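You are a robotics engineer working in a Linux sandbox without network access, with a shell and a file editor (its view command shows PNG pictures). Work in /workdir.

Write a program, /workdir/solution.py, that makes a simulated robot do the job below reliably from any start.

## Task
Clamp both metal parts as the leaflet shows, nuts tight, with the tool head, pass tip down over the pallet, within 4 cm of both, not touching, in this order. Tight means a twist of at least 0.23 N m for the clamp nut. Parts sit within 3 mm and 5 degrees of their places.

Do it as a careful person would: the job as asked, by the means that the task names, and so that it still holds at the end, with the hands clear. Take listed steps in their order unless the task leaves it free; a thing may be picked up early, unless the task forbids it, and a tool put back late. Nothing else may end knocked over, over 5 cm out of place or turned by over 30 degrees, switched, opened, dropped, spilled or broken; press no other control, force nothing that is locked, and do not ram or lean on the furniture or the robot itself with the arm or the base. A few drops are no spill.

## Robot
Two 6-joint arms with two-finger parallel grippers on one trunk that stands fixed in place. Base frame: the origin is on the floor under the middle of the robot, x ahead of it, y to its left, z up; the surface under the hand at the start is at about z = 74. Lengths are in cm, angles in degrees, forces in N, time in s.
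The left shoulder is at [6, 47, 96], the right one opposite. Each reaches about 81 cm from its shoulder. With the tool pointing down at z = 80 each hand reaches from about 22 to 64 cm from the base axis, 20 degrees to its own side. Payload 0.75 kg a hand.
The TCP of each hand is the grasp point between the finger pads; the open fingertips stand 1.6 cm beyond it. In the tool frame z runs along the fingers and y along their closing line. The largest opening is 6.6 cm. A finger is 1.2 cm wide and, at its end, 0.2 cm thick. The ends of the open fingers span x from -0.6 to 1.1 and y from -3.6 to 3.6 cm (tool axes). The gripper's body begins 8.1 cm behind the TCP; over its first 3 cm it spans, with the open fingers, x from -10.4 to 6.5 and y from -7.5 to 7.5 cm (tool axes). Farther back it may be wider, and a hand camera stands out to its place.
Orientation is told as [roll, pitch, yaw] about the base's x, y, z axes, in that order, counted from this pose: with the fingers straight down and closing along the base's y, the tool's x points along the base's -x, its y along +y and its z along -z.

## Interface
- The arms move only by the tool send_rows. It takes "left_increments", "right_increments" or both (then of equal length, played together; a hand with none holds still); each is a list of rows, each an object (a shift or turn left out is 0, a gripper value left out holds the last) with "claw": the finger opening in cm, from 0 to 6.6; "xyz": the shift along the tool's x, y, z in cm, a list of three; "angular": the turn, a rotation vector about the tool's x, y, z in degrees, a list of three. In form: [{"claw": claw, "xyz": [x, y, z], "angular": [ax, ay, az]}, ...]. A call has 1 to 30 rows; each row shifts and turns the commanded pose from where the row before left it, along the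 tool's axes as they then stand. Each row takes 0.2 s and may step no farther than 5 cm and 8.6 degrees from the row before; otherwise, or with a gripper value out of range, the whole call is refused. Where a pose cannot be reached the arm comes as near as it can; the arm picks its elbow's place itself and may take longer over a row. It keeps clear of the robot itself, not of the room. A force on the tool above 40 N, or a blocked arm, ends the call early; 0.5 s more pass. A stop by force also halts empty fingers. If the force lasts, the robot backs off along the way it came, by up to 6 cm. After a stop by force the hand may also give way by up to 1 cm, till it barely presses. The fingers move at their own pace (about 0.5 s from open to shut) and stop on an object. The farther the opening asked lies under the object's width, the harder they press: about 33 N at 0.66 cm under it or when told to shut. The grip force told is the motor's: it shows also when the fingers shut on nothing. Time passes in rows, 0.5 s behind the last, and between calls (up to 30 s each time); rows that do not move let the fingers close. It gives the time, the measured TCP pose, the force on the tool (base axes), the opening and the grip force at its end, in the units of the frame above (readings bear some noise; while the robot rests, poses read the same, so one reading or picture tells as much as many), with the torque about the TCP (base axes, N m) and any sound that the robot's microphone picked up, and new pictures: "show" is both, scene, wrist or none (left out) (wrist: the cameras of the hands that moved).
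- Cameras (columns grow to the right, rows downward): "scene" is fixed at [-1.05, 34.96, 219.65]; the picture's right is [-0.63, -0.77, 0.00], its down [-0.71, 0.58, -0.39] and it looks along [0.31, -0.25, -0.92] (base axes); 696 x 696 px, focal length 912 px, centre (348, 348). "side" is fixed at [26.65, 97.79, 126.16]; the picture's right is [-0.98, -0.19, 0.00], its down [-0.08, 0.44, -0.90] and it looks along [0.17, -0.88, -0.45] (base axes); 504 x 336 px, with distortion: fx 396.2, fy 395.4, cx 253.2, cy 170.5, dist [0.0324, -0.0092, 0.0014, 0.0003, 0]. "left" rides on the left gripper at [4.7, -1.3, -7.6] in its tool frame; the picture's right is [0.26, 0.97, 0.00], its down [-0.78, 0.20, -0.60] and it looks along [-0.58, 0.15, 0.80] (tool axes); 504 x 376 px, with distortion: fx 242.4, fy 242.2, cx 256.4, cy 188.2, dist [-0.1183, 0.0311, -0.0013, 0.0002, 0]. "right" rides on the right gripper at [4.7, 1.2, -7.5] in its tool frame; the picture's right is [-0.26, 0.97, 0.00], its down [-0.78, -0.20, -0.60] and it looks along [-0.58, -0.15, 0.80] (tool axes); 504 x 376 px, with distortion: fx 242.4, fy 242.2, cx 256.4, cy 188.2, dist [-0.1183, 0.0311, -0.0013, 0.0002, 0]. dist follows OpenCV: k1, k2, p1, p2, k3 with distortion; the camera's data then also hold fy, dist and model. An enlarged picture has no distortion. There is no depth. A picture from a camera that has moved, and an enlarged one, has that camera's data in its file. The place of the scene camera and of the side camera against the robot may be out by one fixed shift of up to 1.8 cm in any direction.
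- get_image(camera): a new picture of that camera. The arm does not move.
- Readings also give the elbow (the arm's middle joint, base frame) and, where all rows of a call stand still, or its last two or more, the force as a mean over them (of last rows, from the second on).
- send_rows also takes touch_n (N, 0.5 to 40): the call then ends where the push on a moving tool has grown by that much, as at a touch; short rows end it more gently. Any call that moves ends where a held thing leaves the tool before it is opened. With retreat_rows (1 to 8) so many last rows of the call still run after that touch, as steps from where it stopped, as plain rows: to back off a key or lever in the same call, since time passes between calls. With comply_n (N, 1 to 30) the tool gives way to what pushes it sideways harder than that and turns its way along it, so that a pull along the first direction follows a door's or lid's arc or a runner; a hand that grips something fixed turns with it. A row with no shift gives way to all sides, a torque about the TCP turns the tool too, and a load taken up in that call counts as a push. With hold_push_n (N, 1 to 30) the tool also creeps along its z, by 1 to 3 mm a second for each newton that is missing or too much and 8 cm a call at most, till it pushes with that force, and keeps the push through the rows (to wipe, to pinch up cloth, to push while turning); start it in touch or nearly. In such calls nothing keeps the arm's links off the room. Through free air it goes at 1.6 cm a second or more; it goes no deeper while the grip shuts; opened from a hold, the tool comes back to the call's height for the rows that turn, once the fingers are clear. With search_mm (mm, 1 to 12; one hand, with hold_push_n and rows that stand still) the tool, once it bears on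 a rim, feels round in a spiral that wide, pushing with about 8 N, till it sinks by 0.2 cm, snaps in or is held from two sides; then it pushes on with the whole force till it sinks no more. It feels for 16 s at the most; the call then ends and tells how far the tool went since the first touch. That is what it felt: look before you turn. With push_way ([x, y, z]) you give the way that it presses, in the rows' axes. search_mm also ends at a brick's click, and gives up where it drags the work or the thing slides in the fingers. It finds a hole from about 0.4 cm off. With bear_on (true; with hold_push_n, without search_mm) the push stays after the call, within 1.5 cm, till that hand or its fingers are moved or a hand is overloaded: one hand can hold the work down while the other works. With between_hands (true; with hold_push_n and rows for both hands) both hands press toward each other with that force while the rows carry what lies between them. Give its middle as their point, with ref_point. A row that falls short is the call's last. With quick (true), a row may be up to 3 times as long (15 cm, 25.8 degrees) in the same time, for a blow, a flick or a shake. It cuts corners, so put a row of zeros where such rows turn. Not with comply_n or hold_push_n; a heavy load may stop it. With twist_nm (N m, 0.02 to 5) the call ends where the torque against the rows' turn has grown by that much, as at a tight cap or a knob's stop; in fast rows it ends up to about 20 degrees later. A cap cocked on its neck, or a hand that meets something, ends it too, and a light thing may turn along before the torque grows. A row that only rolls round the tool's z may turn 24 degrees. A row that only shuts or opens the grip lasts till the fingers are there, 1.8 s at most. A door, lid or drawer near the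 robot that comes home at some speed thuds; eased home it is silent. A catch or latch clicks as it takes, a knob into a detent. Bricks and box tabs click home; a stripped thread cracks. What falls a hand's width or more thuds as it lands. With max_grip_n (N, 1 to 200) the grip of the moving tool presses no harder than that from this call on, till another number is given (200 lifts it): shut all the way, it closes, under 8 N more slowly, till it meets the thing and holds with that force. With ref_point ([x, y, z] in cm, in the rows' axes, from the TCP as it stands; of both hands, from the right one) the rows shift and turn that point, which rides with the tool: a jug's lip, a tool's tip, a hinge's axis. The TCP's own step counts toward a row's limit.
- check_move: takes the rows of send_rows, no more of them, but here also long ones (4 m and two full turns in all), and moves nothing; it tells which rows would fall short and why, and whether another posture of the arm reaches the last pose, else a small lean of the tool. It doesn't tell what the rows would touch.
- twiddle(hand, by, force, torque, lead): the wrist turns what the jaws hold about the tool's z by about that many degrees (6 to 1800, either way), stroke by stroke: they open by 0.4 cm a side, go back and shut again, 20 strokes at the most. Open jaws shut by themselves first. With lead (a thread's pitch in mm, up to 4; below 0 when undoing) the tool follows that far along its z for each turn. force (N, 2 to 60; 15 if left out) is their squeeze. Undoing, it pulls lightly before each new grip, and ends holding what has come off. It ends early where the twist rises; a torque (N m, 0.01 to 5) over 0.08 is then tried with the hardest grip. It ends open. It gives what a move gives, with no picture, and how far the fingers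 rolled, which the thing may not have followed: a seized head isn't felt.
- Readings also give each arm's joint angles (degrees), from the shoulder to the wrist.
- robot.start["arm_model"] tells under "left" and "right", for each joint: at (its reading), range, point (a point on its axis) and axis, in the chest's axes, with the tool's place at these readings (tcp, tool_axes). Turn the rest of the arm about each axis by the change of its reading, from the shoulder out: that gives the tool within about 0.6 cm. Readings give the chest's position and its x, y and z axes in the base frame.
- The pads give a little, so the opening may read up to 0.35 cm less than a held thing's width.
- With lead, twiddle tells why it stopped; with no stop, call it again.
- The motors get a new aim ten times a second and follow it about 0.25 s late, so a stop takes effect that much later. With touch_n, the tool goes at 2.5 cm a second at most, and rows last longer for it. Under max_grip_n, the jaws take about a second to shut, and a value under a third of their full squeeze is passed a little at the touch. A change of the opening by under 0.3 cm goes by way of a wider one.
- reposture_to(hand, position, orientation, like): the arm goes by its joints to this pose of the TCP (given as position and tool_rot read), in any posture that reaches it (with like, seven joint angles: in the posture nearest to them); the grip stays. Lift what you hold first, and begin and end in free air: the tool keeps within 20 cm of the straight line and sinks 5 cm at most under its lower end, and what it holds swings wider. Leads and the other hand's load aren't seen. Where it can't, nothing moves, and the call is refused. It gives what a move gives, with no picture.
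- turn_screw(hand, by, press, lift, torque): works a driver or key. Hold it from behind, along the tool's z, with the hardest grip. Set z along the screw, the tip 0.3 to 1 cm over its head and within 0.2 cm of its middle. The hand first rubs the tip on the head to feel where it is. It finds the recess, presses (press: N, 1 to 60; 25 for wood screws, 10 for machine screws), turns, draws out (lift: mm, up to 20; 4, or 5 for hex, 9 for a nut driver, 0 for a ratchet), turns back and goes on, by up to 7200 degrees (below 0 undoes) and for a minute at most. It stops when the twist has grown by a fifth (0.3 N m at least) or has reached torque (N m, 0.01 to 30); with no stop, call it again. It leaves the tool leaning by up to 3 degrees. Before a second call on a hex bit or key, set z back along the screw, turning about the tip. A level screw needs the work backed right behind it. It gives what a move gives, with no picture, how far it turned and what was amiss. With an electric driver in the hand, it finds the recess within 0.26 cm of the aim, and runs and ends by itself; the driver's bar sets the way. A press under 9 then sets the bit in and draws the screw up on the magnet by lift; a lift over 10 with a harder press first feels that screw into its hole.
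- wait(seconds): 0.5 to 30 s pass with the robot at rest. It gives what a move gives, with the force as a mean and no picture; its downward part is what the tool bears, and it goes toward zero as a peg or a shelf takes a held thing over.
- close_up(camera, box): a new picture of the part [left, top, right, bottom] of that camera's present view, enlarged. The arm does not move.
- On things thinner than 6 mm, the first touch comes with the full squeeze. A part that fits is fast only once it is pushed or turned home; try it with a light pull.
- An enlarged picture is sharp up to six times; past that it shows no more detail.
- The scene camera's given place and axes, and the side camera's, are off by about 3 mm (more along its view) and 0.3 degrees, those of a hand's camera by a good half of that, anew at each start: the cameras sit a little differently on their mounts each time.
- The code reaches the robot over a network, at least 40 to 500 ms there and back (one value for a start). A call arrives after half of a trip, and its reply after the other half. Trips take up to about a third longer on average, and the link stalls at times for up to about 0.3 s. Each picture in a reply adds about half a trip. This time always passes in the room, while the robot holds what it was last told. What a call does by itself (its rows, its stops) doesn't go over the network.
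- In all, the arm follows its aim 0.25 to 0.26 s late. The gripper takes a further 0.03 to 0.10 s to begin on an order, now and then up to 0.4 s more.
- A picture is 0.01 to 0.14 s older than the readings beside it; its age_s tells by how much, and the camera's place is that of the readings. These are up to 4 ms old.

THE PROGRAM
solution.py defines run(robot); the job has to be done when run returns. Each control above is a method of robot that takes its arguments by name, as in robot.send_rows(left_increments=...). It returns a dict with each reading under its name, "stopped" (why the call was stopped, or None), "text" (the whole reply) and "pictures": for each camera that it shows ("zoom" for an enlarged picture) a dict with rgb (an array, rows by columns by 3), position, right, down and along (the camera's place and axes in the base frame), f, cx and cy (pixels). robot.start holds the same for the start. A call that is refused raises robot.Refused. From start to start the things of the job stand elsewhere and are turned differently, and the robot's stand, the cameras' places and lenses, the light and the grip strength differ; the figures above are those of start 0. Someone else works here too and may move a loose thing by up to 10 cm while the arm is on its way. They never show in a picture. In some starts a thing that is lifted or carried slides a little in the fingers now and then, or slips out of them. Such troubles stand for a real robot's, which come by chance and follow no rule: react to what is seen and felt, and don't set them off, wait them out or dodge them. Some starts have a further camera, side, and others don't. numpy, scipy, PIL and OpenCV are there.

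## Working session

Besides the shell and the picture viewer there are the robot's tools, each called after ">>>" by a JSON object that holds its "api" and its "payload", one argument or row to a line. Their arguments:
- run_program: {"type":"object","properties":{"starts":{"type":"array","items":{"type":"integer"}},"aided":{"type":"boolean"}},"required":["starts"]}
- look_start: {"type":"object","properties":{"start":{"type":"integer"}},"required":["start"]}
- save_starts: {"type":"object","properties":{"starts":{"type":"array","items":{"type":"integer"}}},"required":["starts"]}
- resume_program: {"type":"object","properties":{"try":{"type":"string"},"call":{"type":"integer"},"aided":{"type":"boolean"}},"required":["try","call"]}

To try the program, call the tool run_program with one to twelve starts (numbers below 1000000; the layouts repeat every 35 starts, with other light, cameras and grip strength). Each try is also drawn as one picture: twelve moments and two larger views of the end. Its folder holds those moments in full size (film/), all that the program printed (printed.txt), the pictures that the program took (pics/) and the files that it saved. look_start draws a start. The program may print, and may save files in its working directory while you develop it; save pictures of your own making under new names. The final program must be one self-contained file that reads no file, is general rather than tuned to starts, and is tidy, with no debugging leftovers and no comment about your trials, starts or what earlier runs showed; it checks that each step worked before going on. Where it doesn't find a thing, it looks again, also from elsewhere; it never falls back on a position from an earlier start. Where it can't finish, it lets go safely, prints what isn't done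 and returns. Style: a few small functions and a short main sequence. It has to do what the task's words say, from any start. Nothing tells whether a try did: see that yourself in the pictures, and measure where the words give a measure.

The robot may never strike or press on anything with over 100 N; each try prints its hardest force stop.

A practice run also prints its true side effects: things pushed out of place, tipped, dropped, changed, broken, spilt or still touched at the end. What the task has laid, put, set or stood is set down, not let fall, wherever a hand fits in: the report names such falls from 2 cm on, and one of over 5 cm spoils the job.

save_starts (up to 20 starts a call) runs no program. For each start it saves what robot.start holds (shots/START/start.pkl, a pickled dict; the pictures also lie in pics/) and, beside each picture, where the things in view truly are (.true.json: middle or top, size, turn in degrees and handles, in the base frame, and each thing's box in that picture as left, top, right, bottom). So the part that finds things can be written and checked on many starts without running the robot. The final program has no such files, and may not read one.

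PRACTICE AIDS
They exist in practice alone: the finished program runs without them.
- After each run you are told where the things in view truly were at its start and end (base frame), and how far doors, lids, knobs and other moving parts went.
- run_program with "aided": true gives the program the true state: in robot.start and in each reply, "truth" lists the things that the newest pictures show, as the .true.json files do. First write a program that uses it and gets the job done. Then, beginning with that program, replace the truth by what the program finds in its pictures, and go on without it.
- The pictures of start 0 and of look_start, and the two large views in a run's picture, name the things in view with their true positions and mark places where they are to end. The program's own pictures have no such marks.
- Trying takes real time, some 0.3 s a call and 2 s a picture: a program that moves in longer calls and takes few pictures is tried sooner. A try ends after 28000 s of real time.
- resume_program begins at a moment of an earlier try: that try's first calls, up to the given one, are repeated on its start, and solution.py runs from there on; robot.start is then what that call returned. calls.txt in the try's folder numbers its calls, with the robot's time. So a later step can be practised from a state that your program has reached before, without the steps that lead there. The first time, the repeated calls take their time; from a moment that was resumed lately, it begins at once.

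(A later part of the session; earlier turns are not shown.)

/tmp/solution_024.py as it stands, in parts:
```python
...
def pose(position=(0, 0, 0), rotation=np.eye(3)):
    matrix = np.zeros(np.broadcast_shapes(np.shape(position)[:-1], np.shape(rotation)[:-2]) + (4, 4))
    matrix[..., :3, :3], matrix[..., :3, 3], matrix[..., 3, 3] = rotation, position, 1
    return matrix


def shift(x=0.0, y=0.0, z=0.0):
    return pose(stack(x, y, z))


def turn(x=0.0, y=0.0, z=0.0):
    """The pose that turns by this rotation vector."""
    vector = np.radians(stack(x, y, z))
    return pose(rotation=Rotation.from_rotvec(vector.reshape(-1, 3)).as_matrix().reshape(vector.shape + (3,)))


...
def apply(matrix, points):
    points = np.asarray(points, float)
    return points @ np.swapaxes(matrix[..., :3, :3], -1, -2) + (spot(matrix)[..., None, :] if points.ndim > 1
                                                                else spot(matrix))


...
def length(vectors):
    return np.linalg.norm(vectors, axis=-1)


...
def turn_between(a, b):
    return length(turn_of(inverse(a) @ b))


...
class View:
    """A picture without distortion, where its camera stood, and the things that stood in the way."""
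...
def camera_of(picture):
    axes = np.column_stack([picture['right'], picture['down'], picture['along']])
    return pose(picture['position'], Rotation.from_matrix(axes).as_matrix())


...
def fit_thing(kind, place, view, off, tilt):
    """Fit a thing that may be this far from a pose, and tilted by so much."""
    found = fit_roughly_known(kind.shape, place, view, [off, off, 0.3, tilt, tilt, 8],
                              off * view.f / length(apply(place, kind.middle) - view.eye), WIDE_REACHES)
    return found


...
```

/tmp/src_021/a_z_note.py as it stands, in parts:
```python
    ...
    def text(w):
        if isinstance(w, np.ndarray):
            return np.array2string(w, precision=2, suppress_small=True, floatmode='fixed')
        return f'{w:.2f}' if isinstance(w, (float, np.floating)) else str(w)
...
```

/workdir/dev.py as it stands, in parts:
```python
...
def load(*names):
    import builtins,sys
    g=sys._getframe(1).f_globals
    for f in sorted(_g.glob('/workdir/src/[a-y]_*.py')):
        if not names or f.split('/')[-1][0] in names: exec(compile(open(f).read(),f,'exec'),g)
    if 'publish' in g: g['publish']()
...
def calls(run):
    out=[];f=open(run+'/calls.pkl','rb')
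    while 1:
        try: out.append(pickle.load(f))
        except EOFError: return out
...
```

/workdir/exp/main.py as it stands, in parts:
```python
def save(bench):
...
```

```bash
cd /workdir; sed -n 1516,1538p solution.py; sed -n 1859,2001p solution.py; sed -n 360,402p runs/024_start106/calls.txt | tr '\n' ';'
```

```text
def plan_move(bench, thing, goal):
    """The first carry of the cheapest series that brings the thing to the goal, or a strap onto its underside."""
    kind, relief = thing.kind, bench.relief(thing)
    thing.place = shift(z=bench.relief(*bench.loose()).settling(apply(thing.place, kind.points))) @ thing.place
    taking, tools = taking_costs(bench, thing, relief)
    upright = (thing.place @ kind.symmetries)[:, 2, 2].max() > 0.8
    onward, targets = leaving_costs(bench, kind, goal, relief), [None] * len(taking)
    rests = kind.rests[:1] if upright else kind.rests
    tips = stopovers(bench, kind, relief, kind.tips(thing.place)) if isinstance(kind, Strap) and not upright else []
    if tips:
        costs = costs_at(bench, kind, tips, relief, 72)
        onward, targets, rests = costs.min(0), [tips[k] for k in costs.argmin(0)], kind.odd_rests
    if (taking + onward).min() > MOVE_COST + taking.min() + onward.min():
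        poses = stopovers(bench, kind, relief, rests)
        costs = costs_at(bench, kind, poses, relief)
        for _ in range(3 if poses else 0):
            via = costs + (costs + np.tile(kind.costs[:, 0], 2) + onward).min(1)[:, None] + MOVE_COST
            targets = [poses[k] if better else old
                       for k, better, old in zip(via.argmin(0), via.min(0) < onward, targets)]
            onward = np.minimum(onward, via.min(0))
    return cheapest(bench, kind, taking + onward, tools, targets)


def look_at(bench, arm, thing, margin):
    """A picture of a thing, which knows what else stands in it."""
    return arm.look(frame(thing.middle, max(thing.kind.radius, 2.5) + margin), bench.blockers(-0.2, thing))


def fit_thing(kind, place, view, off, tilt):
    """Fit a thing that may be this far from a pose, and tilted by so much."""
    found = fit_roughly_known(kind.shape, place, view, [off, off, 0.3, tilt, tilt, 8],
                              off * view.f / length(apply(place, kind.middle) - view.eye), WIDE_REACHES)
    return found


def shows_crease(view, place):
    """Whether the picture has a step of tone where the bevel begins on a strap in this pose."""
    points = apply(place, stack(np.linspace(1.0, 2.2, 25)[:, None], np.linspace(-0.9, 0.9, 13)[None], 1.2))
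    seen = view.sees(points.reshape(-1, 3)).reshape(25, 13).all(0)
    tones = view.sample(view.tones, view.project(points))[:, seen]
    steps = tones[4:] - tones[:-4]
    return seen.sum() > 4 and length(np.median(steps[4:-4] - (steps[:-8] + steps[8:]) / 2, 1)).max() > 0.06


def tell_face(view, strap):
    """Take a strap that lies flat to be face up if its bevel shows or has shown, and else to be on its back."""
    kind = strap.kind
    face_up = strap.place if strap.place[2, 2] > 0 else strap.place @ kind.over
    strap.bevel_seen |= shows_crease(view, face_up) or shows_crease(view, face_up @ kind.end_for_end)
    strap.place = face_up if strap.bevel_seen else face_up @ kind.over


def recognise(bench, arm, thing):
    """Make sure from close by that the thing is there and rests as it was taken to, and correct its pose."""
    view = look_at(bench, arm, thing, 1.6)
    thing.looks += 1
    fits = [fit_thing(thing.kind, place, view, 1.6, 4) for place in thing.kind.twins(thing.place)]
    found = max(fits, key=lambda found: found.support + 0.03 * thing.looks * (found is fits[0]))
    if found.support < 0.62 and thing.kind is not TOOL:
        rival = identify(bench, view, np.array([*thing.middle[:2], bench.floor.level(thing.middle)]))
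        mine = likeness(view, unexplained(bench, view), thing.kind, found)
        if rival and rival.likeness > mine + 0.12 and overlap(rival, thing):
            bench.things[bench.things.index(thing)] = rival
            return False
    if found.support < 0.33:
        raise Failed(f'the {thing.kind.name} is not where it was')
    before, thing.place = thing.place, found.place
    if isinstance(thing.kind, Strap) and thing.kind in bench.fallen and abs(thing.place[2, 2]) > 0.8:
        tell_face(view, thing)
    return length(thing.middle - apply(before, thing.kind.middle)) < 1.2 and turn_between(before, thing.place) < 12


def holds(arm, thing):
    return thing.grip is not None and abs(arm.width - thing.width) < 0.45 and arm.squeeze > 8


def sight_held(bench, arm, thing):
    """Look at the thing in the hand, and correct its pose there if it has clearly slid or swung."""
    if not holds(arm, thing):
        raise Failed(f'the {thing.kind.name} slipped out')
    shape, grip = thing.kind.shape, thing.grip
    middle = apply(arm.tool @ grip, thing.kind.middle)
    view = arm.look(frame(middle, max(thing.kind.radius, 2.5) + 0.5), [(PALLET, bench.pallet, -0.1)]).within(arm.tool)
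    stayed = fit(shape, grip, [view], [0.1, 0.04, 0.1, 0.3, 0.5, 0.3], PINCH)
    slides = shift(*np.mgrid[-0.9:1:0.15, :1, -0.9:1:0.15].reshape(3, -1))
    starts = [best_move(shape, about(PINCH, stack(0, 0, 0, 0, tilt, 0)) @ grip, view, slides) for tilt in range(-36, 37, 6)]
    starts = [grip] + [place for _, place in sorted(starts, key=lambda start: -start[0])[:4]]

    def merit(found):
        change = 0.003 * turn_between(found.place, grip) + 0.08 * length(apply(found.place @ inverse(grip), PINCH) - PINCH)
        return found.support * min(1, found.count / max(stayed.count, 1)) ** 0.5 - change - 0.04 * (found is not stayed)

    found = max([stayed] + [fit(shape, start, [view], [0.3, 0.08, 0.25, 1, 6, 1], PINCH, WIDE_REACHES) for start in starts],
                key=merit)
    if found.support > 0.35:
        thing.grip = found.place


def squared(kind, grip):
    """The pose in the hand after the closing fingers have turned the thing square and centred it."""
    if kind.round:
        now = axis(grip, 2)
        wanted = unit(now * (1, 0, 1))
    else:
        now = axis(grip, 1 + np.abs(grip[1, 1:3]).argmax())
        wanted = np.array([0, np.sign(now[1]), 0])
    grip = about(PINCH, np.r_[0, 0, 0, np.degrees(np.cross(now, wanted))]) @ grip
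    return shift(y=-apply(grip, kind.middle)[1]) @ grip


def opening_for(relief, tool, width):
    """The opening with the most room round a thing that keeps the fingers off its neighbours."""
    openings = np.minimum(width + np.array([1.8, 1.4, 1.0, 0.6]), OPEN)
    room = np.array([relief.clearance(tool, opening) for opening in openings])
    return openings[np.argmax(room >= min(0, room.max() - 0.1))]


def moved_along(tool, motion):
    """The tool's pose with its pinch moved along with a thing, and turned with it about the upright only."""
    pinch = apply(tool, PINCH)
    return about(pinch, np.r_[apply(motion, pinch) - pinch, 0, 0, turn_of(motion)[2]]) @ tool


def reach_for(bench, thing, move):
    """Set the open fingers down by the thing. False if it turns out to need another plan."""
    arm, planned = move.arm, inverse(thing.place)
    opening = opening_for(bench.relief(thing), move.tool, move.width)
    take_turn(bench, arm)
    travel(arm, backed_off(move.tool, 5.5), bench.relief(), claw=OPEN)
    if not recognise(bench, arm, thing):
        return False
    glide(arm, backed_off(moved_along(move.tool, thing.place @ planned), 2.5), claw=opening)
    found = fit_thing(thing.kind, thing.place, look_at(bench, arm, thing, 0.5), 0.5, 2)
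    if found.support < 0.3:
        raise Failed(f'the {thing.kind.name} is not where it was')
    thing.place = found.place
    if settle(arm, moved_along(move.tool, thing.place @ planned), PINCH) < 0.45:
        return True
    bench.misses.append(move.tool)
    rise(arm, 3)
    return False


def pick(bench, thing, move):
    """Take the thing up, with the fingers set down by it, and learn how it lies in the hand."""
    arm, opening = move.arm, move.arm.width
    grip = squared(thing.kind, inverse(arm.tool) @ thing.place)
    arm.grip(0)
    if not move.width - 0.55 < arm.width < move.width + 0.35:
        arm.grip(opening)
        raise Failed(f'the fingers missed the {thing.kind.name}')
    bench.homes.setdefault(thing.kind, thing.place)
    thing.source, thing.place, thing.grip, thing.width = thing.place, None, grip, arm.width
    arm.weight = thing.kind.weight
    glide(arm, shift(z=3.6) @ arm.tool)
    sight_held(bench, arm, thing)


def holding_costs(arm, thing, goal, relief):
    """The cost of holding the thing at the goal as it lies in the hand, for each of its symmetries."""
    tools = np.array(goal.places)[:, None] @ thing.kind.symmetries @ inverse(thing.grip)
    limits = goal.headroom, goal.most_lean + 12, goal.most_slope + 12, goal.easy_slope
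    widths = np.full(len(thing.kind.symmetries), thing.width)
    return np.max([tool_costs(arm, thing.kind, shift(z=0.2) @ row, widths, relief, *limits) for row in tools], 0)


360 448.2 s send_rows;361 450.6 s send_rows;362 450.6 s close_up;363 456.0 s send_rows;364 456.1 s close_up;365 456.3 s close_up;366 458.1 s send_rows;367 458.1 s close_up;368 458.4 s close_up;369 459.7 s send_rows;370 459.8 s close_up;371 460.0 s close_up;372 461.1 s send_rows;373 462.1 s send_rows;374 463.0 s send_rows;375 464.0 s send_rows;376 465.0 s send_rows;377 465.9 s send_rows;378 466.9 s send_rows;379 468.0 s send_rows;380 468.9 s send_rows;381 469.9 s send_rows;382 470.0 s close_up;383 471.1 s send_rows;384 472.5 s send_rows;385 474.3 s send_rows;386 474.3 s close_up;387 474.5 s close_up;388 478.0 s send_rows;389 480.8 s send_rows;390 480.8 s close_up;391 484.8 s send_rows;392 484.8 s close_up;393 488.8 s send_rows;394 488.9 s close_up;395 493.0 s send_rows;396 493.1 s close_up;397 496.9 s send_rows;398 496.9 s close_up;399 500.8 s send_rows;400 500.9 s close_up;401 504.8 s send_rows;402 504.9 s close_up;
```

```bash
cd /workdir; python3 - <<'E'
import glob, json
from PIL import Image, ImageDraw
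fs=sorted(glob.glob('runs/024_start106/pics/*_zoom.png'))[-24:]
W=260
sheet=Image.new('RGB',(6*W,4*W))
for i,f in enumerate(fs):
    im=Image.open(f).convert('RGB'); im.thumbnail((W,W)); d=ImageDraw.Draw(im); d.text((3,3),f.split('/')[-1],fill=(255,255,0))
    sheet.paste(im,((i%6)*W,(i//6)*W))
    j=json.load(open(f[:-4]+'.json')); print(f.split('/')[-1], {k:j[k] for k in j if k in('position','along')})
sheet.save('/tmp/s106.png')
E
```

```text
425_zoom.png {'position': [32.05, -23.53, 85.01], 'along': [0.3441, 0.6943, -0.6321]}
430_zoom.png {'position': [32.46, -23.7, 88.91], 'along': [0.3408, 0.7019, -0.6254]}
431_zoom.png {'position': [32.47, -23.69, 88.92], 'along': [0.341, 0.702, -0.6252]}
434_zoom.png {'position': [49.65, -22.97, 86.28], 'along': [0.71, 0.5767, -0.404]}
436_zoom.png {'position': [49.64, -23.03, 86.06], 'along': [0.7087, 0.5758, -0.4077]}
438_zoom.png {'position': [49.68, -22.99, 86.05], 'along': [0.7092, 0.5762, -0.4063]}
440_zoom.png {'position': [49.59, -22.97, 85.9], 'along': [0.7087, 0.5726, -0.4121]}
442_zoom.png {'position': [49.66, -22.99, 85.92], 'along': [0.707, 0.5795, -0.4054]}
445_zoom.png {'position': [49.58, -23.13, 86.04], 'along': [0.7095, 0.572, -0.4116]}
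447_zoom.png {'position': [49.71, -22.92, 86.24], 'along': [0.7165, 0.5713, -0.4003]}
449_zoom.png {'position': [49.62, -23.08, 86.1], 'along': [0.7058, 0.5768, -0.4112]}
451_zoom.png {'position': [49.57, -23.08, 86.06], 'along': [0.7076, 0.5736, -0.4126]}
453_zoom.png {'position': [49.64, -22.99, 86.02], 'along': [0.7094, 0.5749, -0.4077]}
455_zoom.png {'position': [49.67, -22.97, 85.99], 'along': [0.709, 0.5762, -0.4067]}
457_zoom.png {'position': [49.71, -23.06, 85.93], 'along': [0.7094, 0.5745, -0.4084]}
460_zoom.png {'position': [49.54, -22.99, 85.76], 'along': [0.7079, 0.5754, -0.4096]}
462_zoom.png {'position': [49.66, -23.0, 86.34], 'along': [0.707, 0.5782, -0.4073]}
464_zoom.png {'position': [49.9, -23.0, 86.08], 'along': [0.7172, 0.5722, -0.3977]}
466_zoom.png {'position': [49.93, -22.93, 82.18], 'along': [0.7031, 0.5773, -0.4154]}
474_zoom.png {'position': [50.67, -22.91, 83.35], 'along': [0.7155, 0.576, -0.3953]}
476_zoom.png {'position': [50.64, -48.98, 78.95], 'along': [0.155, 0.9576, 0.2428]}
479_zoom.png {'position': [50.93, -49.38, 77.01], 'along': [0.1512, 0.9618, 0.2282]}
486_zoom.png {'position': [50.78, -49.21, 80.68], 'along': [0.1597, 0.9589, 0.2344]}
488_zoom.png {'position': [52.75, -38.63, 91.1], 'along': [-0.1162, -0.0773, -0.9902]}
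```

View /tmp/s106.png

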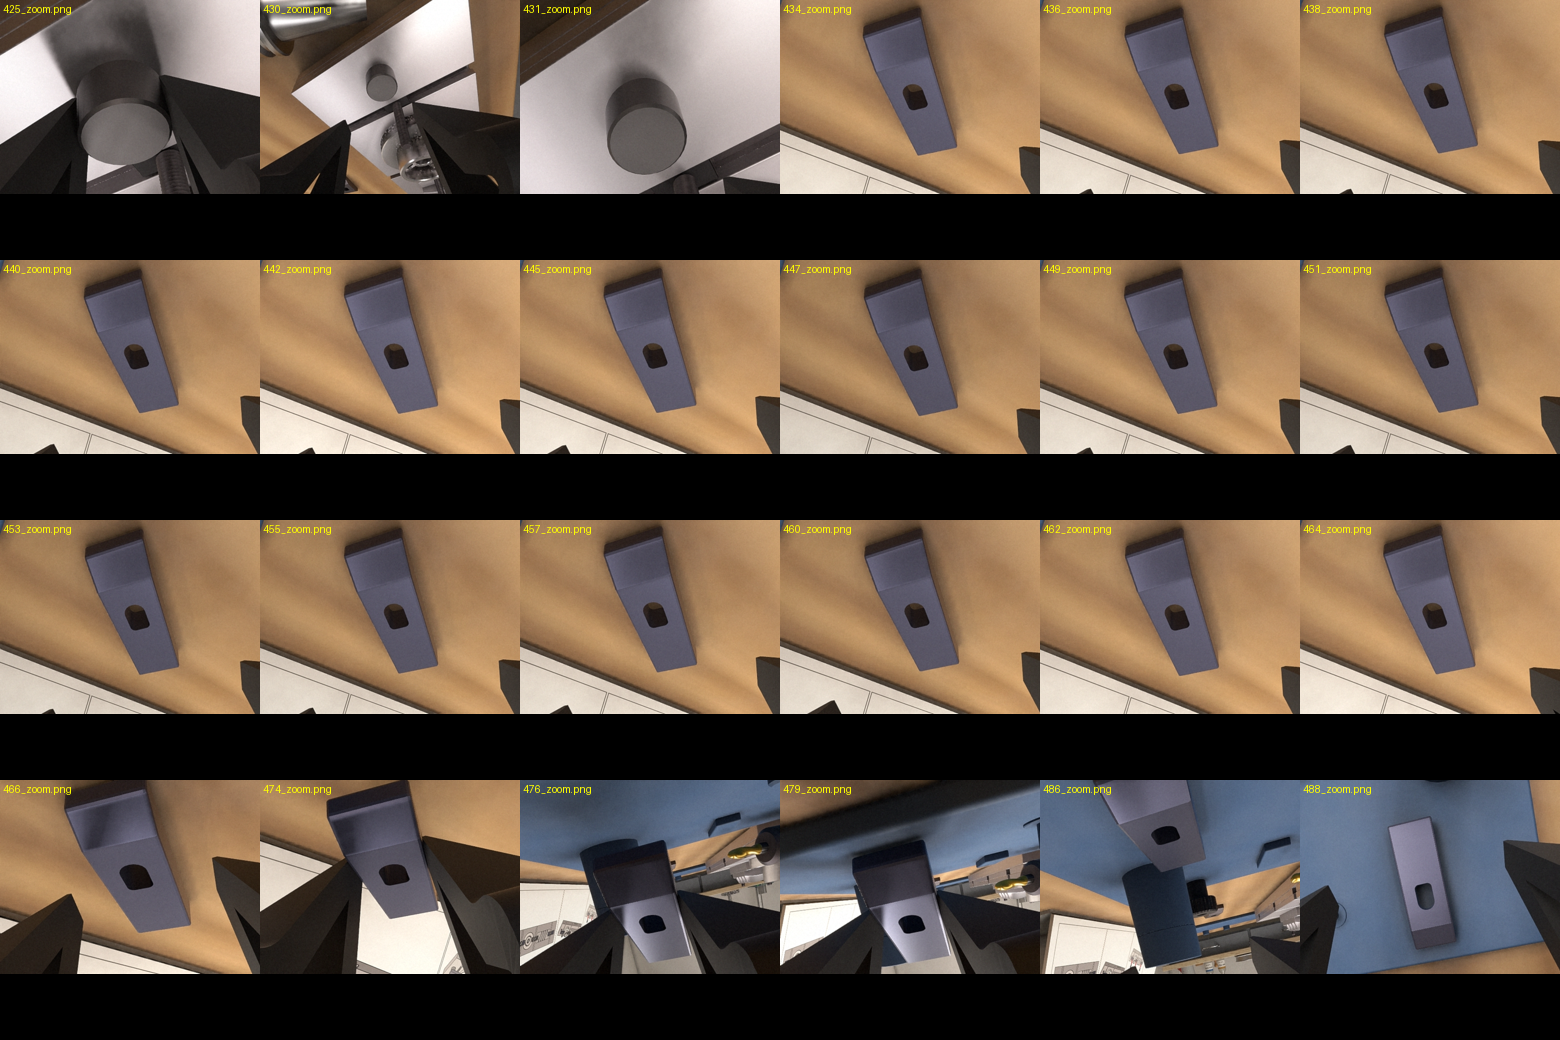

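```bash
cd /workdir; sed -n 2002,2106p solution.py; grep -n "^class Strap" -A62 solution.py; sed -n 1644,1687p solution.py
```

```text
def carry_over(bench, arm, thing, goal, height):
    """Carry the held thing to this height over the goal, turned in the way that suits the arm best."""
    for _ in range(3):
        costs = holding_costs(arm, thing, goal, bench.relief())
        if not np.isfinite(costs.min()):
            raise Failed(f'the {thing.kind.name} lies badly in the hand')
        grip = thing.grip = thing.grip @ inverse(thing.kind.symmetries[costs.argmin()])
        travel(arm, shift(z=height) @ goal.places[0] @ inverse(grip), bench.relief(), apply(grip, thing.kind.points))
        sight_held(bench, arm, thing)
        if turn_between(grip, thing.grip) < 5:
            return


def hover(bench, arm, thing, place, gap):
    """Bring the held thing to this height over a pose close by, and see how it lies in the hand."""
    tool = shift(z=0.2) @ place @ inverse(thing.grip)
    if not np.isfinite(tool_costs(arm, thing.kind, tool[None], np.array([thing.width]), bench.relief(), gap, 90)[0]):
        raise Failed(f'the {thing.kind.name} has slid too far in the hand')
    glide(arm, shift(z=gap) @ place @ inverse(thing.grip))
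    sight_held(bench, arm, thing)


def lower(arm, thing, place, entry, floor, offsets=()):
    """Ease the held thing down to a pose, kept over its middle, till it bears lightly on something.

    entry is the height at which it meets its hole or pin, and floor the one that it goes no lower than. Where it
    is held up, it feels for the way on at the offsets.
    """
    offset, offsets, waits = np.zeros(2), list(offsets), 0
    for _ in range(60):
        point = spot(arm.tool @ thing.grip)
        *miss, height = point - spot(place)
        if arm.push() > 0.8:
            if height < 0.35 or not offsets:
                return
            offset, step = offsets.pop(0), 0
        elif (0.05 < height - entry < 0.45 or height < floor + 0.25) and length(miss - offset) > 0.06 and waits < 3:
            step, waits = 0, waits + 1
        elif height < floor:
            return
        else:
            step, waits = np.clip(min(abs(height - entry), height - floor) - 0.2, 0.2, 0.45), max(waits - 2, 0)
        if arm.nudge(shift(*offset, height - step) @ place @ inverse(thing.grip), point):
            return


def let_go(bench, arm, thing, place):
    """Ease the pressure, open the fingers and draw them off."""
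    thing.place, thing.grip = place, None
    if arm.push() > 0.4:
        arm.relax()
    arm.grip(opening_for(bench.relief(thing), arm.tool, arm.width + 0.2))
    rise(arm, 4)


def put_down(bench, arm, thing, place):
    carry_over(bench, arm, thing, Goal([place]), 3)
    hover(bench, arm, thing, place, 1)
    lower(arm, thing, place, -2, -0.7)
    reached = arm.tool @ thing.grip
    if reached[2, 3] > place[2, 3] + 1.5:
        rise(arm, 2)
        raise Failed(f'the {thing.kind.name} does not get down')
    let_go(bench, arm, thing, shift(z=place[2, 3] - reached[2, 3]) @ reached)
    if isinstance(thing.kind, Strap) and 0.2 < place[2, 2] < 0.8:
        seek_anew(bench, thing, thing.middle)
    else:
        recognise(bench, arm, thing)
    return True


def set_aside(bench, arm, thing, *liked):
    """Put the held thing down: in one of the liked poses if the arm can do that, or else on a free spot."""
    relief, liked = bench.relief(), [*liked, thing.source]
    places = liked + [place for middle in (spot(arm.tool)[:2], (36, 22 * arm.sign))
                      for place in stopovers(bench, thing.kind, relief, thing.kind.rests[:2], middle, 5)]
    costs = np.array([holding_costs(arm, thing, Goal([place]), relief).min() + 4 * (abs(place[2, 2]) < 0.8)
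                      for place in places])
    costs[:len(liked)] -= 3 * np.arange(len(liked), 0, -1)
    for k in np.argsort(costs)[:3]:
        try:
            return put_down(bench, arm, thing, places[k])
        except Failed as trouble:
            retry(trouble)
            if not holds(arm, thing):
                raise
    unload(bench, arm, thing)
    raise Failed(f'the {thing.kind.name} could not be set down as it should rest')


def unload(bench, arm, thing):
    """Feel down to a free spot with the held thing as it hangs, and let go of it there."""
    points = apply(thing.grip, thing.kind.points)
    point = free_spots(bench, bench.relief(), 2, (36, 22 * arm.sign), 1)[0]
    travel(arm, stance(arm, point + (points[:, 2].max() + 3) * UP), bench.relief(), points)
    place = shift(z=-3) @ arm.tool @ thing.grip
    lower(arm, thing, place, -4, -3)
    let_go(bench, arm, thing, place)


# ---------------------------------------------------------------- fitting things to the pallet

FEELING = 0.22 * np.array([(-1, 0), (-0.5, 0.87), (0.5, 0.87), (1, 0), (0.5, -0.87), (-0.5, -0.87), (-1, 0), (0, 0)])


1315:class Strap(Kind):
1316-    """A strap may come to lie on its side or its back if it falls. Stood on an edge in one of its tips, it topples
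1317-    onto its underside."""
1318-
1319-    def __init__(self, name, tail, symmetries, places):
1320-        holds = [(shift(x, 0, z), 2.4, bite) for z, bite in ((0.6, 0.25), (0.9, 0.15)) for x in places]
1321-        holds += [(shift(places[0], 0, 0.8), 2.4, 0.2)]
1322-        holds += [(shift(places[0], 0.75 * side, 0.6) @ turn(x=-90 * side), 1.2, 0.3) for side in (-1, 1)]
1323-        holds += [(shift(x, 0, 0.5) @ turn(x=180), 2.4, 0.2) for x in places[1:]]
1324-        super().__init__(name, strap_shape(tail), symmetries, (0,), holds, UPRIGHT)
1325-        bites = [[max(self.shape.gap(apply(grasp @ slanted, stack((0, 0.3, 0.6), side * (width / 2 - 0.25), 1.35))).min()
1326-                      for side in (-1, 1)) < 0 for slanted in SLANTED] for grasp, width in zip(self.grasps, self.widths)]
1327-        self.costs[~np.array(bites) & (np.abs(SLANTS) > 10)] = np.inf
1328-        self.odd_rests = [self.resting(turn(x=roll)) for roll in (-90, 90, 180)]
1329-        self.end_for_end, self.over = about(self.middle, np.array([(0, 0, 0, 0, 0, 180), (0, 0, 0, 180, 0, 0)]))
1330-
1331-    def tips(self, place):
1332-        tilts = ((-54, 0), (54, 0)) if place[2, 2] > -0.5 else ((0, -70), (0, 70))
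1333-        return [self.resting(turn(*tilt)) for tilt in tilts]
1334-
1335-    def rests_after(self, fallen):
1336-        return self.rests + self.odd_rests[:2 * fallen]
1337-
1338-    def twins(self, place):
1339-        return [place, place @ self.end_for_end] if len(self.symmetries) == 1 and abs(place[2, 2]) > 0.8 else [place]
1340-
1341-
1342-ANY_LEAN, UPRIGHT = np.arange(-180, 180, 7.5), np.arange(-52.5, 53, 7.5)
1343-PIN = Kind('dowel pin', pin_shape(), np.vstack([SPINS, shift(z=2.6) @ turn(y=180) @ SPINS]), (0, 90),
1344-           [(shift(z=2.0), 1.2, 0.25)], np.arange(-90, 91, 7.5))
1345-POST = Kind('heel post', post_shape(), SPINS, (0, 90, 180),
1346-            [(shift(z=1.9), 2.2, 0.3), (shift(z=0.25), 1.0, 0.2)], ANY_LEAN)
1347-NUT = Kind('clamp nut', nut_shape(), SPINS, (0, 90, 180),
1348-           [(shift(z=2.0), 2.8, 0.5), (shift(z=0.3), 1.7, 0.3)], ANY_LEAN)
1349-HUB = Kind('hub blank', hub_shape(), SPINS, (0,), [(shift(z=2.6), 5.2, 0.5)], UPRIGHT, 1.4)
1350-INSERT = Kind('tread insert', insert_shape(), HALF_TURNS, (0,),
1351-              [(shift(x, 0, 1.3), 5.4, 0.5) for x in (0, -1, 1)], UPRIGHT, 2.9)
1352-LONG = Strap('long strap', 4.1, np.eye(4)[None], (-0.6, -2.6, 1.1))
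1353-SHORT = Strap('short strap', 2.9, HALF_TURNS, (0, -1.2, 1.2))
1354-TOOL = Kind('tool head', tool_shape(), SPINS, (90,), [(shift(z=8.95), 4.6, 0.8)], ANY_LEAN, 3.5)
1355-PARTS = (PIN, POST, NUT, HUB, INSERT, LONG, SHORT)
1356-STOCK = {PIN: 2, POST: 2, NUT: 3, HUB: 1, INSERT: 1, LONG: 2, SHORT: 1, TOOL: 1}
1357-
1358-
1359-@dataclass(eq=False)
1360-class Thing:
1361-    """A thing of the job, how well and how often it was made out, and for a strap whether its bevel has shown.
1362-
1363-    While it is held it has no place but a grip, its pose in the hand, with the fingers' width and the pose that it
1364-    was taken from.
1365-    """
1366-    kind: Kind
1367-    place: np.ndarray
1368-    likeness: float = 1.0
1369-    fitted: bool = False
1370-    looks: int = 0
1371-    bevel_seen: bool = False
1372-    grip: np.ndarray = None
1373-    width: float = None
1374-    source: np.ndarray = None
1375-
1376-    @property
1377-    def middle(self):
def guesses(bench, view, signs, point):
    """For each way that a part can rest: where its silhouette lies best in the picture. Best first."""
    small = view.scaled(9 * length(point - view.eye) / view.f)
    signs = cv2.resize(signs, tuple(small.size), interpolation=cv2.INTER_AREA)
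    found = []
    for kind in PARTS:
        for place in pose(point) @ kind.lies(kind in bench.fallen):
            middle = apply(place, kind.middle)
            weights = silhouette(small.centred(middle, 24 * kind.radius + 14), kind.shape, place)
            _, score, _, pixel = cv2.minMaxLoc(cv2.filter2D(signs, -1, weights, borderType=cv2.BORDER_CONSTANT))
            level = bench.floor.level(small.on_level(pixel, middle[2]))
            found.append((score, kind, pose(small.on_level(pixel, middle[2] + level - point[2]) - middle) @ place))
    return sorted(found, key=lambda guess: -guess[0])


def likeness(view, signs, kind, found):
    """How sure it is that this fit shows such a thing, from its edges, its silhouette and how much of it shows.

    A board's white label has the outline of a strap on its side.
    """
    weights, light = silhouette(view, kind.shape, found.place), view.tones[..., 0]
    if isinstance(kind, Strap) and abs(found.place[2, 2]) < 0.5:
        if np.sum(weights[(weights > 0) & (light > np.median(np.r_[light[signs < 0], 4.8]) + 0.4)]) > 0.12:
            return 0.0
    cover = np.sum(weights * signs) / max(np.sum(np.abs(weights * signs)), 0.6)
    return found.support * cover * min(1, view.sees(apply(found.place, kind.points)).mean() / 0.9) ** 2


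def identify(bench, view, point):
    """The part that best explains what lies near this point of the ground, or None."""
    signs, things = unexplained(bench, view), []
    for score, kind, place in guesses(bench, view, signs, point):
        alike = sum(thing.kind is kind and abs(thing.place[2, 2] - place[2, 2]) < 0.5 for thing in things)
        if score > 0.25 and alike < (4 if kind.radius > 2.5 else 2) and len(things) < 16:
            found = fit(kind.shape, place, [view], kind.spread(place, 0.4), apply(place, kind.middle), WIDE_REACHES)
            things.append(Thing(kind, found.place, likeness=likeness(view, signs, kind, found)))
    best = max(things, key=lambda thing: thing.likeness, default=None)
    if best is None or best.likeness < LIKELY:
        return None
    ray = best.middle - view.eye
    best.place = pose(ray / ray[2] * bench.floor.settling(apply(best.place, best.kind.points))) @ best.place
    return best
```

```bash
cd /workdir; python3 - <<'E'
import glob
from PIL import Image, ImageDraw
starts=[40,44,100,101,102,103,104,105,107,108,109]
W=400
sheet=Image.new('RGB',(4*W,3*W))
for i,s in enumerate(starts):
    f=sorted(glob.glob(f'runs/024_start{s}/film/*.png'))[-1]
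    im=Image.open(f).convert('RGB')
    if i==0: print(im.size)
    im=im.resize((W,W)); ImageDraw.Draw(im).text((4,4),str(s),fill=(255,255,0))
    sheet.paste(im,((i%4)*W,(i//4)*W))
sheet.save('/tmp/ends024.png')
E
for s in 40 44 100 101 102 103 104 105 106 107 108 109; do python3 - $s <<'E'
import sys
s=sys.argv[1]
rows=[l.split() for l in open(f'/workdir/runs/024_start{s}/calls.txt') if l[0].isdigit()]
best=run=0
k=0
names=[r[3] for r in rows]; t=[float(r[1]) for r in rows]
i=1
while i+1<len(names):
    if names[i]=='send_rows' and names[i+1]=='close_up' and t[i]-t[i-1]>3:
        run+=1; best=max(best,run); i+=2
    else:
        run=0; i+=1
print(s,'longest string of move+look with replanning',best)
E
done
```

```text
(640, 400)
40 longest string of move+look with replanning 4
44 longest string of move+look with replanning 3
100 longest string of move+look with replanning 5
101 longest string of move+look with replanning 3
102 longest string of move+look with replanning 3
103 longest string of move+look with replanning 4
104 longest string of move+look with replanning 3
105 longest string of move+look with replanning 3
106 longest string of move+look with replanning 15
107 longest string of move+look with replanning 3
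108 longest string of move+look with replanning 3
109 longest string of move+look with replanning 3
```

View /tmp/ends024.png

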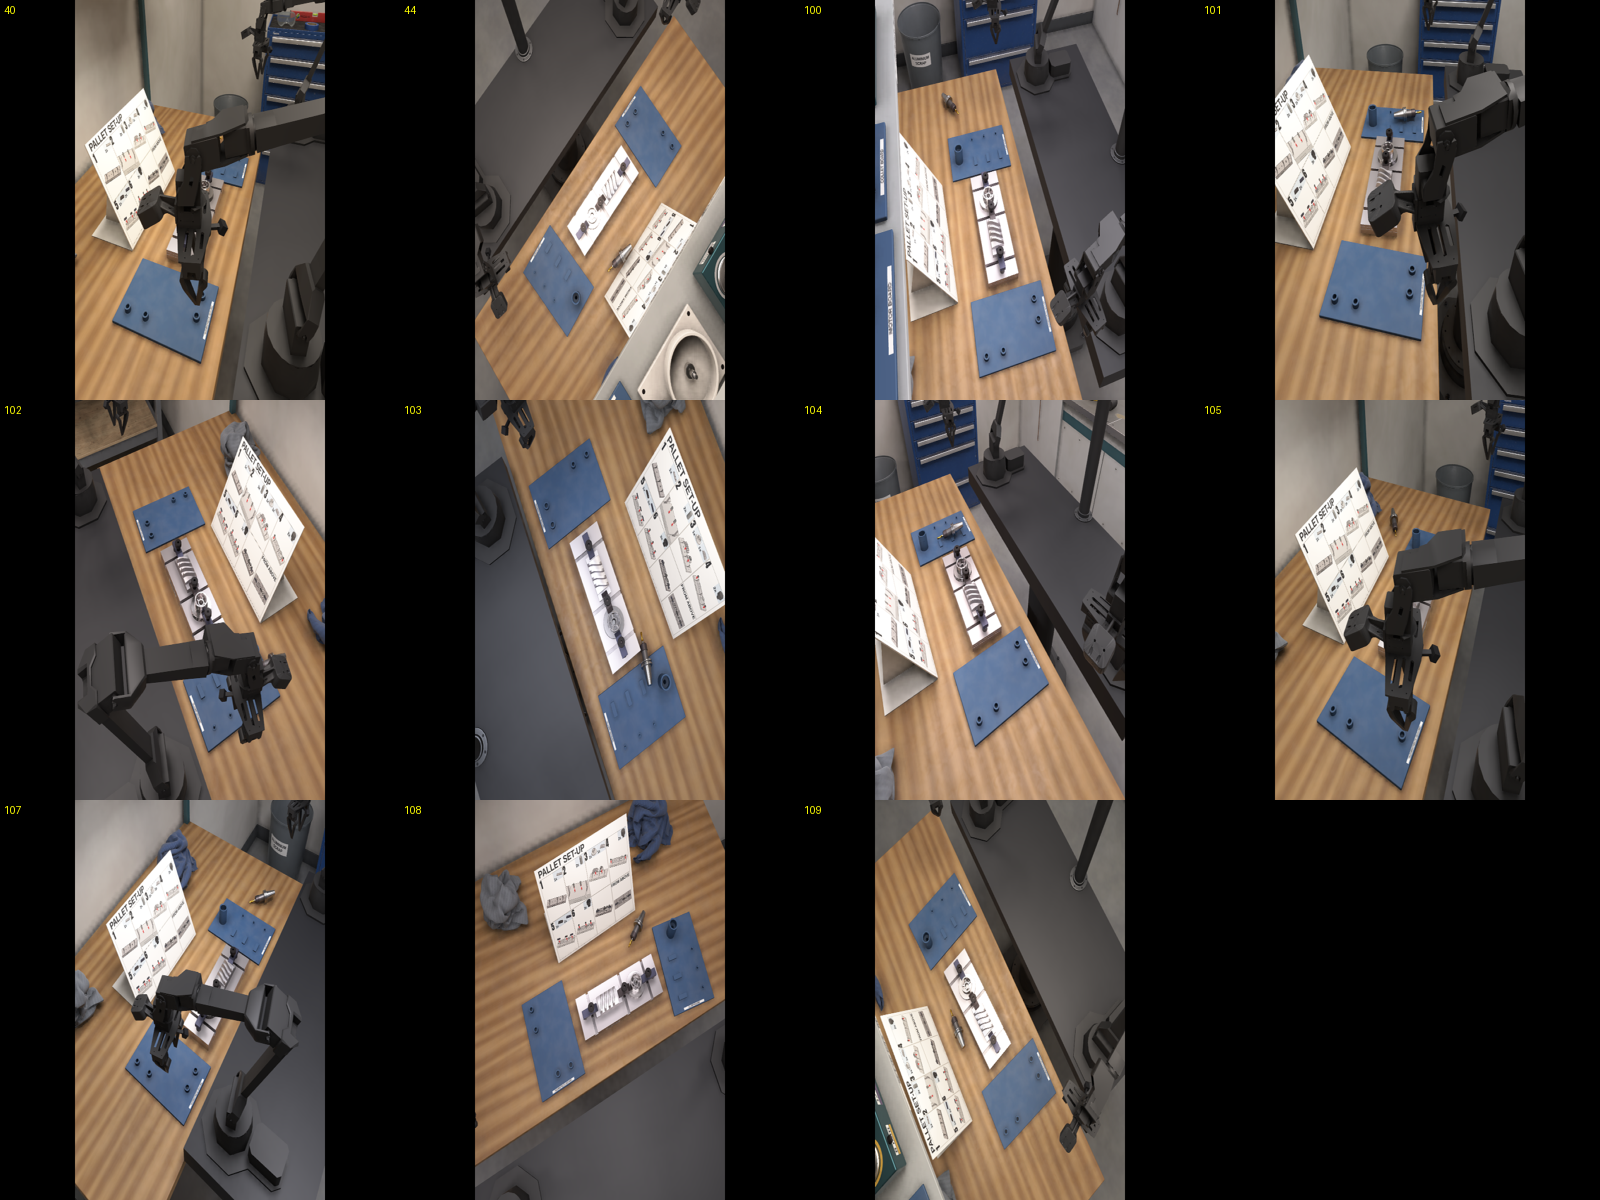

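```bash
cd /workdir; python3 - <<'E'
import numpy as np
E={40:((43.6,5.0,-90),(43.7,10.8,90),(43.6,-2.9),[(43.6,-9.5,89),(43.5,19.5,-91),(43.7,2.9,91)]),
44:((42.1,-4.9,-91),(42.2,0.9,89),(42.0,-12.8),[(41.9,-19.3,87),(42.4,9.6,-91),(42.1,-7.0,-91)]),
100:((43.7,5.0,-90),(43.7,10.8,90),(43.7,-2.9),[(43.5,19.2,-89),(43.8,-9.4,91),(43.6,3.0,-89)]),
101:((43.9,-0.4,-90),(43.9,5.5,-90),(43.9,-8.3),[(44.0,14.0,-90),(43.9,-14.7,90),(44.0,-2.4,90)]),
102:((38.5,0,-90),(38.6,5.7,-90),(38.6,-7.9),[(38.5,14.3,-90),(38.5,-14.2,90),(38.5,-2.2,-90)]),
103:((38.6,10,-90),(38.7,15.7,-90),(38.7,2.1),[(38.6,-4.1,90),(38.6,24.3,-90),(38.7,7.9,91)]),
104:((42.3,-3.7,-91),(42.5,2.0,-91),(42.2,-11.6),[(41.9,-17.9,89),(42.6,10.6,-91),(42.2,-5.9,89)]),
105:((43.7,5,-90),(43.7,10.7,90),(43.7,-2.9),[(43.5,19.3,-90),(43.8,-9.3,91),(43.7,3.0,90)]),
107:((34.0,9.5,91),(34.0,3.8,-90),(33.9,17.5),[(33.9,23.9,-90),(34.1,-4.8,91),(34.0,11.8,-89)]),
108:((42.6,-11,-90),(42.7,-5.1,-90),(42.5,-18.9),[(42.4,-25.4,90),(42.7,3.3,-90),(42.5,-13.2,-90)]),
109:((44.2,3.9,-87),(43.9,9.7,93),(44.6,-4.0),[(44.8,-10.3,93),(43.4,18.0,-87),(44.4,2.0,93)])}
for s,(p,i,h,st) in E.items():
    a=np.radians(p[2]); R=np.array([[np.cos(a),np.sin(a)],[-np.sin(a),np.cos(a)]])
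    f=lambda q:np.round(R@(np.array(q[:2])-p[:2]),2)
    d=lambda q:(q[2]-p[2]+90)%180-90
    print(s,'insert',f(i),d(i),'hub',f(h),'straps',[(tuple(map(float,f(q))),d(q)) for q in st])
E
grep -n "^INSERT_MIDDLE\|^STUDS\|HUB_PIN *=\|INSERT_MIDDLE.*=" solution.py; grep -n "^class View" -A45 solution.py | head -80; grep -n "def look" -A22 solution.py | head -40; cat runs/024_start106/pics/434_zoom.json; grep -n "^def fit_roughly_known" -A22 solution.py
```

```text
40 insert [-5.8  0.1] 0 hub [ 7.9 -0. ] straps [((14.5, -0.0), -1), ((-14.5, -0.1), -1), ((2.1, 0.1), 1)]
44 insert [-5.8 -0. ] 0 hub [7.9  0.04] straps [((14.4, 0.05), -2), ((-14.5, 0.05), 0), ((2.1, 0.04), 0)]
100 insert [-5.8  0. ] 0 hub [ 7.9 -0. ] straps [((-14.2, -0.2), 1), ((14.4, 0.1), 1), ((2.0, -0.1), 1)]
101 insert [-5.9  0. ] 0 hub [ 7.9 -0. ] straps [((-14.4, 0.1), 0), ((14.3, -0.0), 0), ((2.0, 0.1), 0)]
102 insert [-5.7  0.1] 0 hub [7.9 0.1] straps [((-14.3, 0.0), 0), ((14.2, -0.0), 0), ((2.2, -0.0), 0)]
103 insert [-5.7  0.1] 0 hub [7.9 0.1] straps [((14.1, -0.0), 0), ((-14.3, 0.0), 0), ((2.1, 0.1), 1)]
104 insert [-5.7  0.1] 0 hub [7.9  0.04] straps [((14.2, -0.15), 0), ((-14.3, 0.05), 0), ((2.2, -0.06), 0)]
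105 insert [-5.7  0. ] 0 hub [ 7.9 -0. ] straps [((-14.3, -0.2), 0), ((14.3, 0.1), 1), ((2.0, -0.0), 0)]
107 insert [-5.7  0.1] -1 hub [ 8.   -0.04] straps [((14.4, -0.15), -1), ((-14.3, 0.15), 0), ((2.3, -0.04), 0)]
108 insert [-5.9  0.1] 0 hub [ 7.9 -0.1] straps [((14.4, -0.2), 0), ((-14.3, 0.1), 0), ((2.2, -0.1), 0)]
109 insert [-5.81  0.  ] 0 hub [ 7.91 -0.01] straps [((14.21, -0.14), 0), ((-14.12, -0.06), 0), ((1.91, 0.1), 0)]
196:STUDS, PIN_HOLES, POST_HOLES, HUB_PIN, INSERT_MIDDLE = (-13.7, 2.1, 13.7), (-8.8, -2.8), (-16.7, 16.7), 7.9, -5.8
318:class View:
319-    """A picture without distortion, where its camera stood, and the things that stood in the way."""
320-
321-    def __init__(self, picture, camera, blockers=()):
322-        self.camera, self.blockers = camera, list(blockers)
323-        self.f, self.centre = picture['f'], np.array([picture['cx'], picture['cy']]) - 0.5
324-        self.rgb = picture['rgb']
325-        self.size = np.array(self.rgb.shape[1::-1])
326-        light = np.log(self.rgb.astype(np.float32) + 14)
327-        red, green, blue = cv2.split(light)
328-        self.tones = cv2.GaussianBlur(cv2.merge([(red + green + blue) / 3, red - blue, green - (red + blue) / 2]),
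329-                                      (0, 0), 0.7)
330-
331-    @property
332-    def eye(self):
333-        return self.camera[:3, 3]
334-
335-    def within(self, frame):
336-        """The same view, with all its poses told in this frame."""
337-        view, back = copy.copy(self), inverse(frame)
338-        view.camera = back @ self.camera
339-        view.blockers = [(shape, back @ place, margin) for shape, place, margin in self.blockers]
340-        return view
341-
342-    def unblocked(self):
343-        view = copy.copy(self)
344-        view.blockers = []
345-        return view
346-
347-    def scaled(self, factor):
348-        view = copy.copy(self)
349-        view.f, view.centre = self.f * factor, (self.centre + 0.5) * factor - 0.5
350-        view.size = np.ceil(self.size * factor).astype(int)
351-        return view
352-
353-    def centred(self, point, size):
354-        """The same camera with a square picture of about this size round a point."""
355-        view = copy.copy(self)
356-        view.size = np.full(2, int(size) // 2 * 2 + 1)
357-        view.centre = self.centre - self.project(point) + view.size // 2
358-        return view
359-
360-    def project(self, points):
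361-        local = apply(inverse(self.camera), points)
362-        return self.centre + self.f * local[..., :2] / np.maximum(local[..., 2:], 1e-3)
363-
840:    def look(self, points=None, blockers=()):
841-        """A picture that these points fill, or the whole view."""
842-        size = np.array(self.lens['rgb'].shape[1::-1], float)
843-        low, high = np.zeros(2), size
844-        if points is not None:
845-            local = apply(inverse(self.tool @ self.mount), points)
846-            flat = local[:, :2] / np.maximum(local[:, 2:], 1)
847-            flat *= 1 + self.lens['dist'][0] * np.minimum(dot(flat, flat), 1)[:, None]
848-            pixels = np.clip(flat * self.lens['f'] + (self.lens['cx'], self.lens['cy']), 0, size)
849-            half = size / 2 * np.clip(np.max(np.ptp(pixels, axis=0) / size), 0.2, 1)
850-            low = np.clip((pixels.min(0) + pixels.max(0)) / 2 - half, 0, size - 2 * half)
851-            high = low + 2 * half
852-        picture = self.robot.close_up(camera=self.side, box=[int(c) for c in (*low, *high)])['pictures']['zoom']
853-        self.read = camera_of(picture) @ inverse(self.told_mount)
854-        view = View(picture, self.tool @ self.mount, [(hand_shape(self.width), self.tool, 0.1), *blockers])
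855-        view.tones -= self.cast
856-        return view
857-
858-
859-# ---------------------------------------------------------------- the bench and moving over it
860-
861-GRID = stack(np.arange(15, 100, 0.5)[:, None], np.arange(-80, 80, 0.5)[None], TABLE + BOARD / 2)
862-
--
1747:def look_closely(bench, arm, centre, radius):
1748-    """Make out the things round a point of the ground."""
1749-    doubtful = [thing for thing in bench.loose() if thing.kind is not TOOL or thing.likeness < SURE]
1750-    view = arm.look(frame(centre + UP, max(radius, 2.5) + 1.5), bench.blockers(0.1, *doubtful))
1751-    for _ in range(3):
1752-        thing = identify(bench, view, centre)
1753-        if thing is None:
1754-            return
1755-        admit(bench, thing)
1756-        view.blockers.append((thing.kind.shape, thing.place, 0.1))
1757-        if not any(length((other - centre)[:2]) < radius for other, _ in blobs(bench, view)):
1758-            return
1759-
1760-
1761-def go_and_view(bench, arm, point, reach, twist=None):
1762-    """Bring the open hand's camera over a point. False if it can't get there."""
{"position": [49.65, -22.97, 86.28], "right": [-0.6166, 0.7863, 0.0388], "down": [0.3401, 0.2216, 0.9139], "along": [0.71, 0.5767, -0.404], "f": 575.1, "cx": 280.8, "cy": 457.8, "age_s": 0.111}1139:def fit_roughly_known(shape, place, view, spread, reach, reaches=REACHES):
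1140-    """Fit a shape that may show up to reach pixels from where it is expected."""
1141-    seen = view.edges(shape, place)[0]
1142-    if len(seen) < 12:
1143-        return Fit(place, 0.0, 0)
1144-    starts = [pixels for _, pixels in best_shifts(shape, place, view, reach, 2)] if reach else [np.zeros(2)]
1145-    middle = pose(apply(place, seen.mean(0)))
1146-    fits = [fit(shape, moved_in_view(view, middle, pixels) @ inverse(middle) @ place, [view], spread, spot(middle), reaches)
1147-            for pixels in starts]
1148-    best = max(fits, key=lambda found: found.support)
1149-    best.pivot = spot(middle)
1150-    return best
1151-
1152-
1153-def find_pallet(view):
1154-    """The pallet's pose as this view tells it, from its pale deck; None unless its edges agree."""
1155-    grid = stack(np.arange(20, 60, 0.5)[:, None], np.arange(-45, 45, 0.5)[None], TABLE + DECK)
1156-    pale, seen = view.chart(np.log(view.rgb[..., ::2].min(-1).astype(np.float32) + 10), grid)
1157-    if seen.sum() < 2000:
1158-        return None
1159-    signs = seen * np.tanh((pale - np.percentile(pale[seen], 40) - 0.4) / 0.15)
1160-    place = find_slabs(signs, grid, (38.4, 13), range(0, 180, 3))[0][1] @ shift(z=-DECK)
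1161-    worse, better = sorted((fit_roughly_known(PALLET, place @ turn(z=yaw), view, [1.5] * 3 + [3] * 3, 14)
```

```bash
cd /workdir; cat > /tmp/x106.py <<'E'
import json, numpy as np, importlib.util, sys
from PIL import Image
spec=importlib.util.spec_from_file_location('sol','/tmp/solution_024.py'); S=importlib.util.module_from_spec(spec); sys.modules['sol']=S; spec.loader.exec_module(S)
np.set_printoptions(precision=2,suppress=True)
def view(n):
    j=json.load(open(f'runs/024_start106/pics/{n}_zoom.json')); j['rgb']=np.array(Image.open(f'runs/024_start106/pics/{n}_zoom.png').convert('RGB'))
    return S.View(j,S.camera_of(j))
K=S.LONG
for n in (434,438,447,462,464):
    v=view(n)
    for yaw in (-124,56):
        p=S.turn(z=yaw); p=S.pose(np.array([57.5,-16.2,74.6])-S.apply(p,K.middle))@p
        f=S.fit_thing(K,p,v,1.6,4)
        m=S.apply(f.place,K.middle)
        line=f'{n} {yaw} sup {f.support:.2f} mid {m} turn {S.turn_between(p,f.place):.1f}'
        q=f.place
        for k in range(3):
            q=S.shift(z=74.0-S.apply(q,K.points)[:,2].min())@q
            g=S.fit_thing(K,q,v,1.6,4)
            line+=f' | {g.support:.2f} d {S.length(S.apply(g.place,K.middle)-S.apply(q,K.middle)):.2f} t {S.turn_between(q,g.place):.1f} tilt {np.degrees(np.arccos(g.place[2,2])):.0f}'
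            q=g.place
        print(line)
E
python3 - < /tmp/x106.py
```

```text
434 -124 sup 0.60 mid [ 58.16 -16.19  73.78] turn 8.5 | 0.60 d 0.99 t 0.1 tilt 9 | 0.60 d 0.99 t 0.0 tilt 9 | 0.60 d 0.99 t 0.0 tilt 9
434 56 sup 0.52 mid [ 58.36 -15.89  73.87] turn 9.4 | 0.46 d 1.27 t 6.0 tilt 13 | 0.40 d 1.28 t 4.6 tilt 17 | 0.41 d 1.44 t 8.2 tilt 24
438 -124 sup 0.59 mid [ 58.19 -16.16  73.79] turn 8.6 | 0.59 d 0.99 t 0.3 tilt 9 | 0.59 d 1.01 t 0.0 tilt 9 | 0.59 d 1.01 t 0.0 tilt 9
438 56 sup 0.51 mid [ 58.38 -15.86  73.85] turn 9.5 | 0.47 d 1.28 t 5.8 tilt 13 | 0.36 d 0.89 t 9.5 tilt 21 | 0.32 d 1.04 t 8.7 tilt 29
447 -124 sup 0.60 mid [ 58.18 -16.18  73.79] turn 8.5 | 0.60 d 1.00 t 0.1 tilt 9 | 0.59 d 1.01 t 0.0 tilt 9 | 0.59 d 1.01 t 0.0 tilt 9
447 56 sup 0.51 mid [ 58.39 -15.85  73.86] turn 9.3 | 0.47 d 1.24 t 6.2 tilt 13 | 0.37 d 0.95 t 6.4 tilt 18 | 0.32 d 0.77 t 8.3 tilt 26
462 -124 sup 0.59 mid [ 58.17 -16.16  73.79] turn 8.3 | 0.59 d 0.99 t 0.0 tilt 8 | 0.59 d 0.99 t 0.0 tilt 8 | 0.59 d 0.99 t 0.0 tilt 8
462 56 sup 0.51 mid [ 58.38 -15.84  73.85] turn 9.1 | 0.48 d 1.26 t 6.7 tilt 13 | 0.40 d 1.30 t 4.3 tilt 17 | 0.39 d 1.45 t 5.3 tilt 22
464 -124 sup 0.60 mid [ 58.11 -16.2   73.82] turn 7.5 | 0.60 d 0.94 t 0.1 tilt 8 | 0.60 d 0.94 t 0.0 tilt 8 | 0.60 d 0.94 t 0.0 tilt 8
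464 56 sup 0.49 mid [ 57.75 -16.71  73.84] turn 7.8 | 0.50 d 1.13 t 1.8 tilt 8 | 0.50 d 1.11 t 2.3 tilt 10 | 0.50 d 1.24 t 0.2 tilt 10
```

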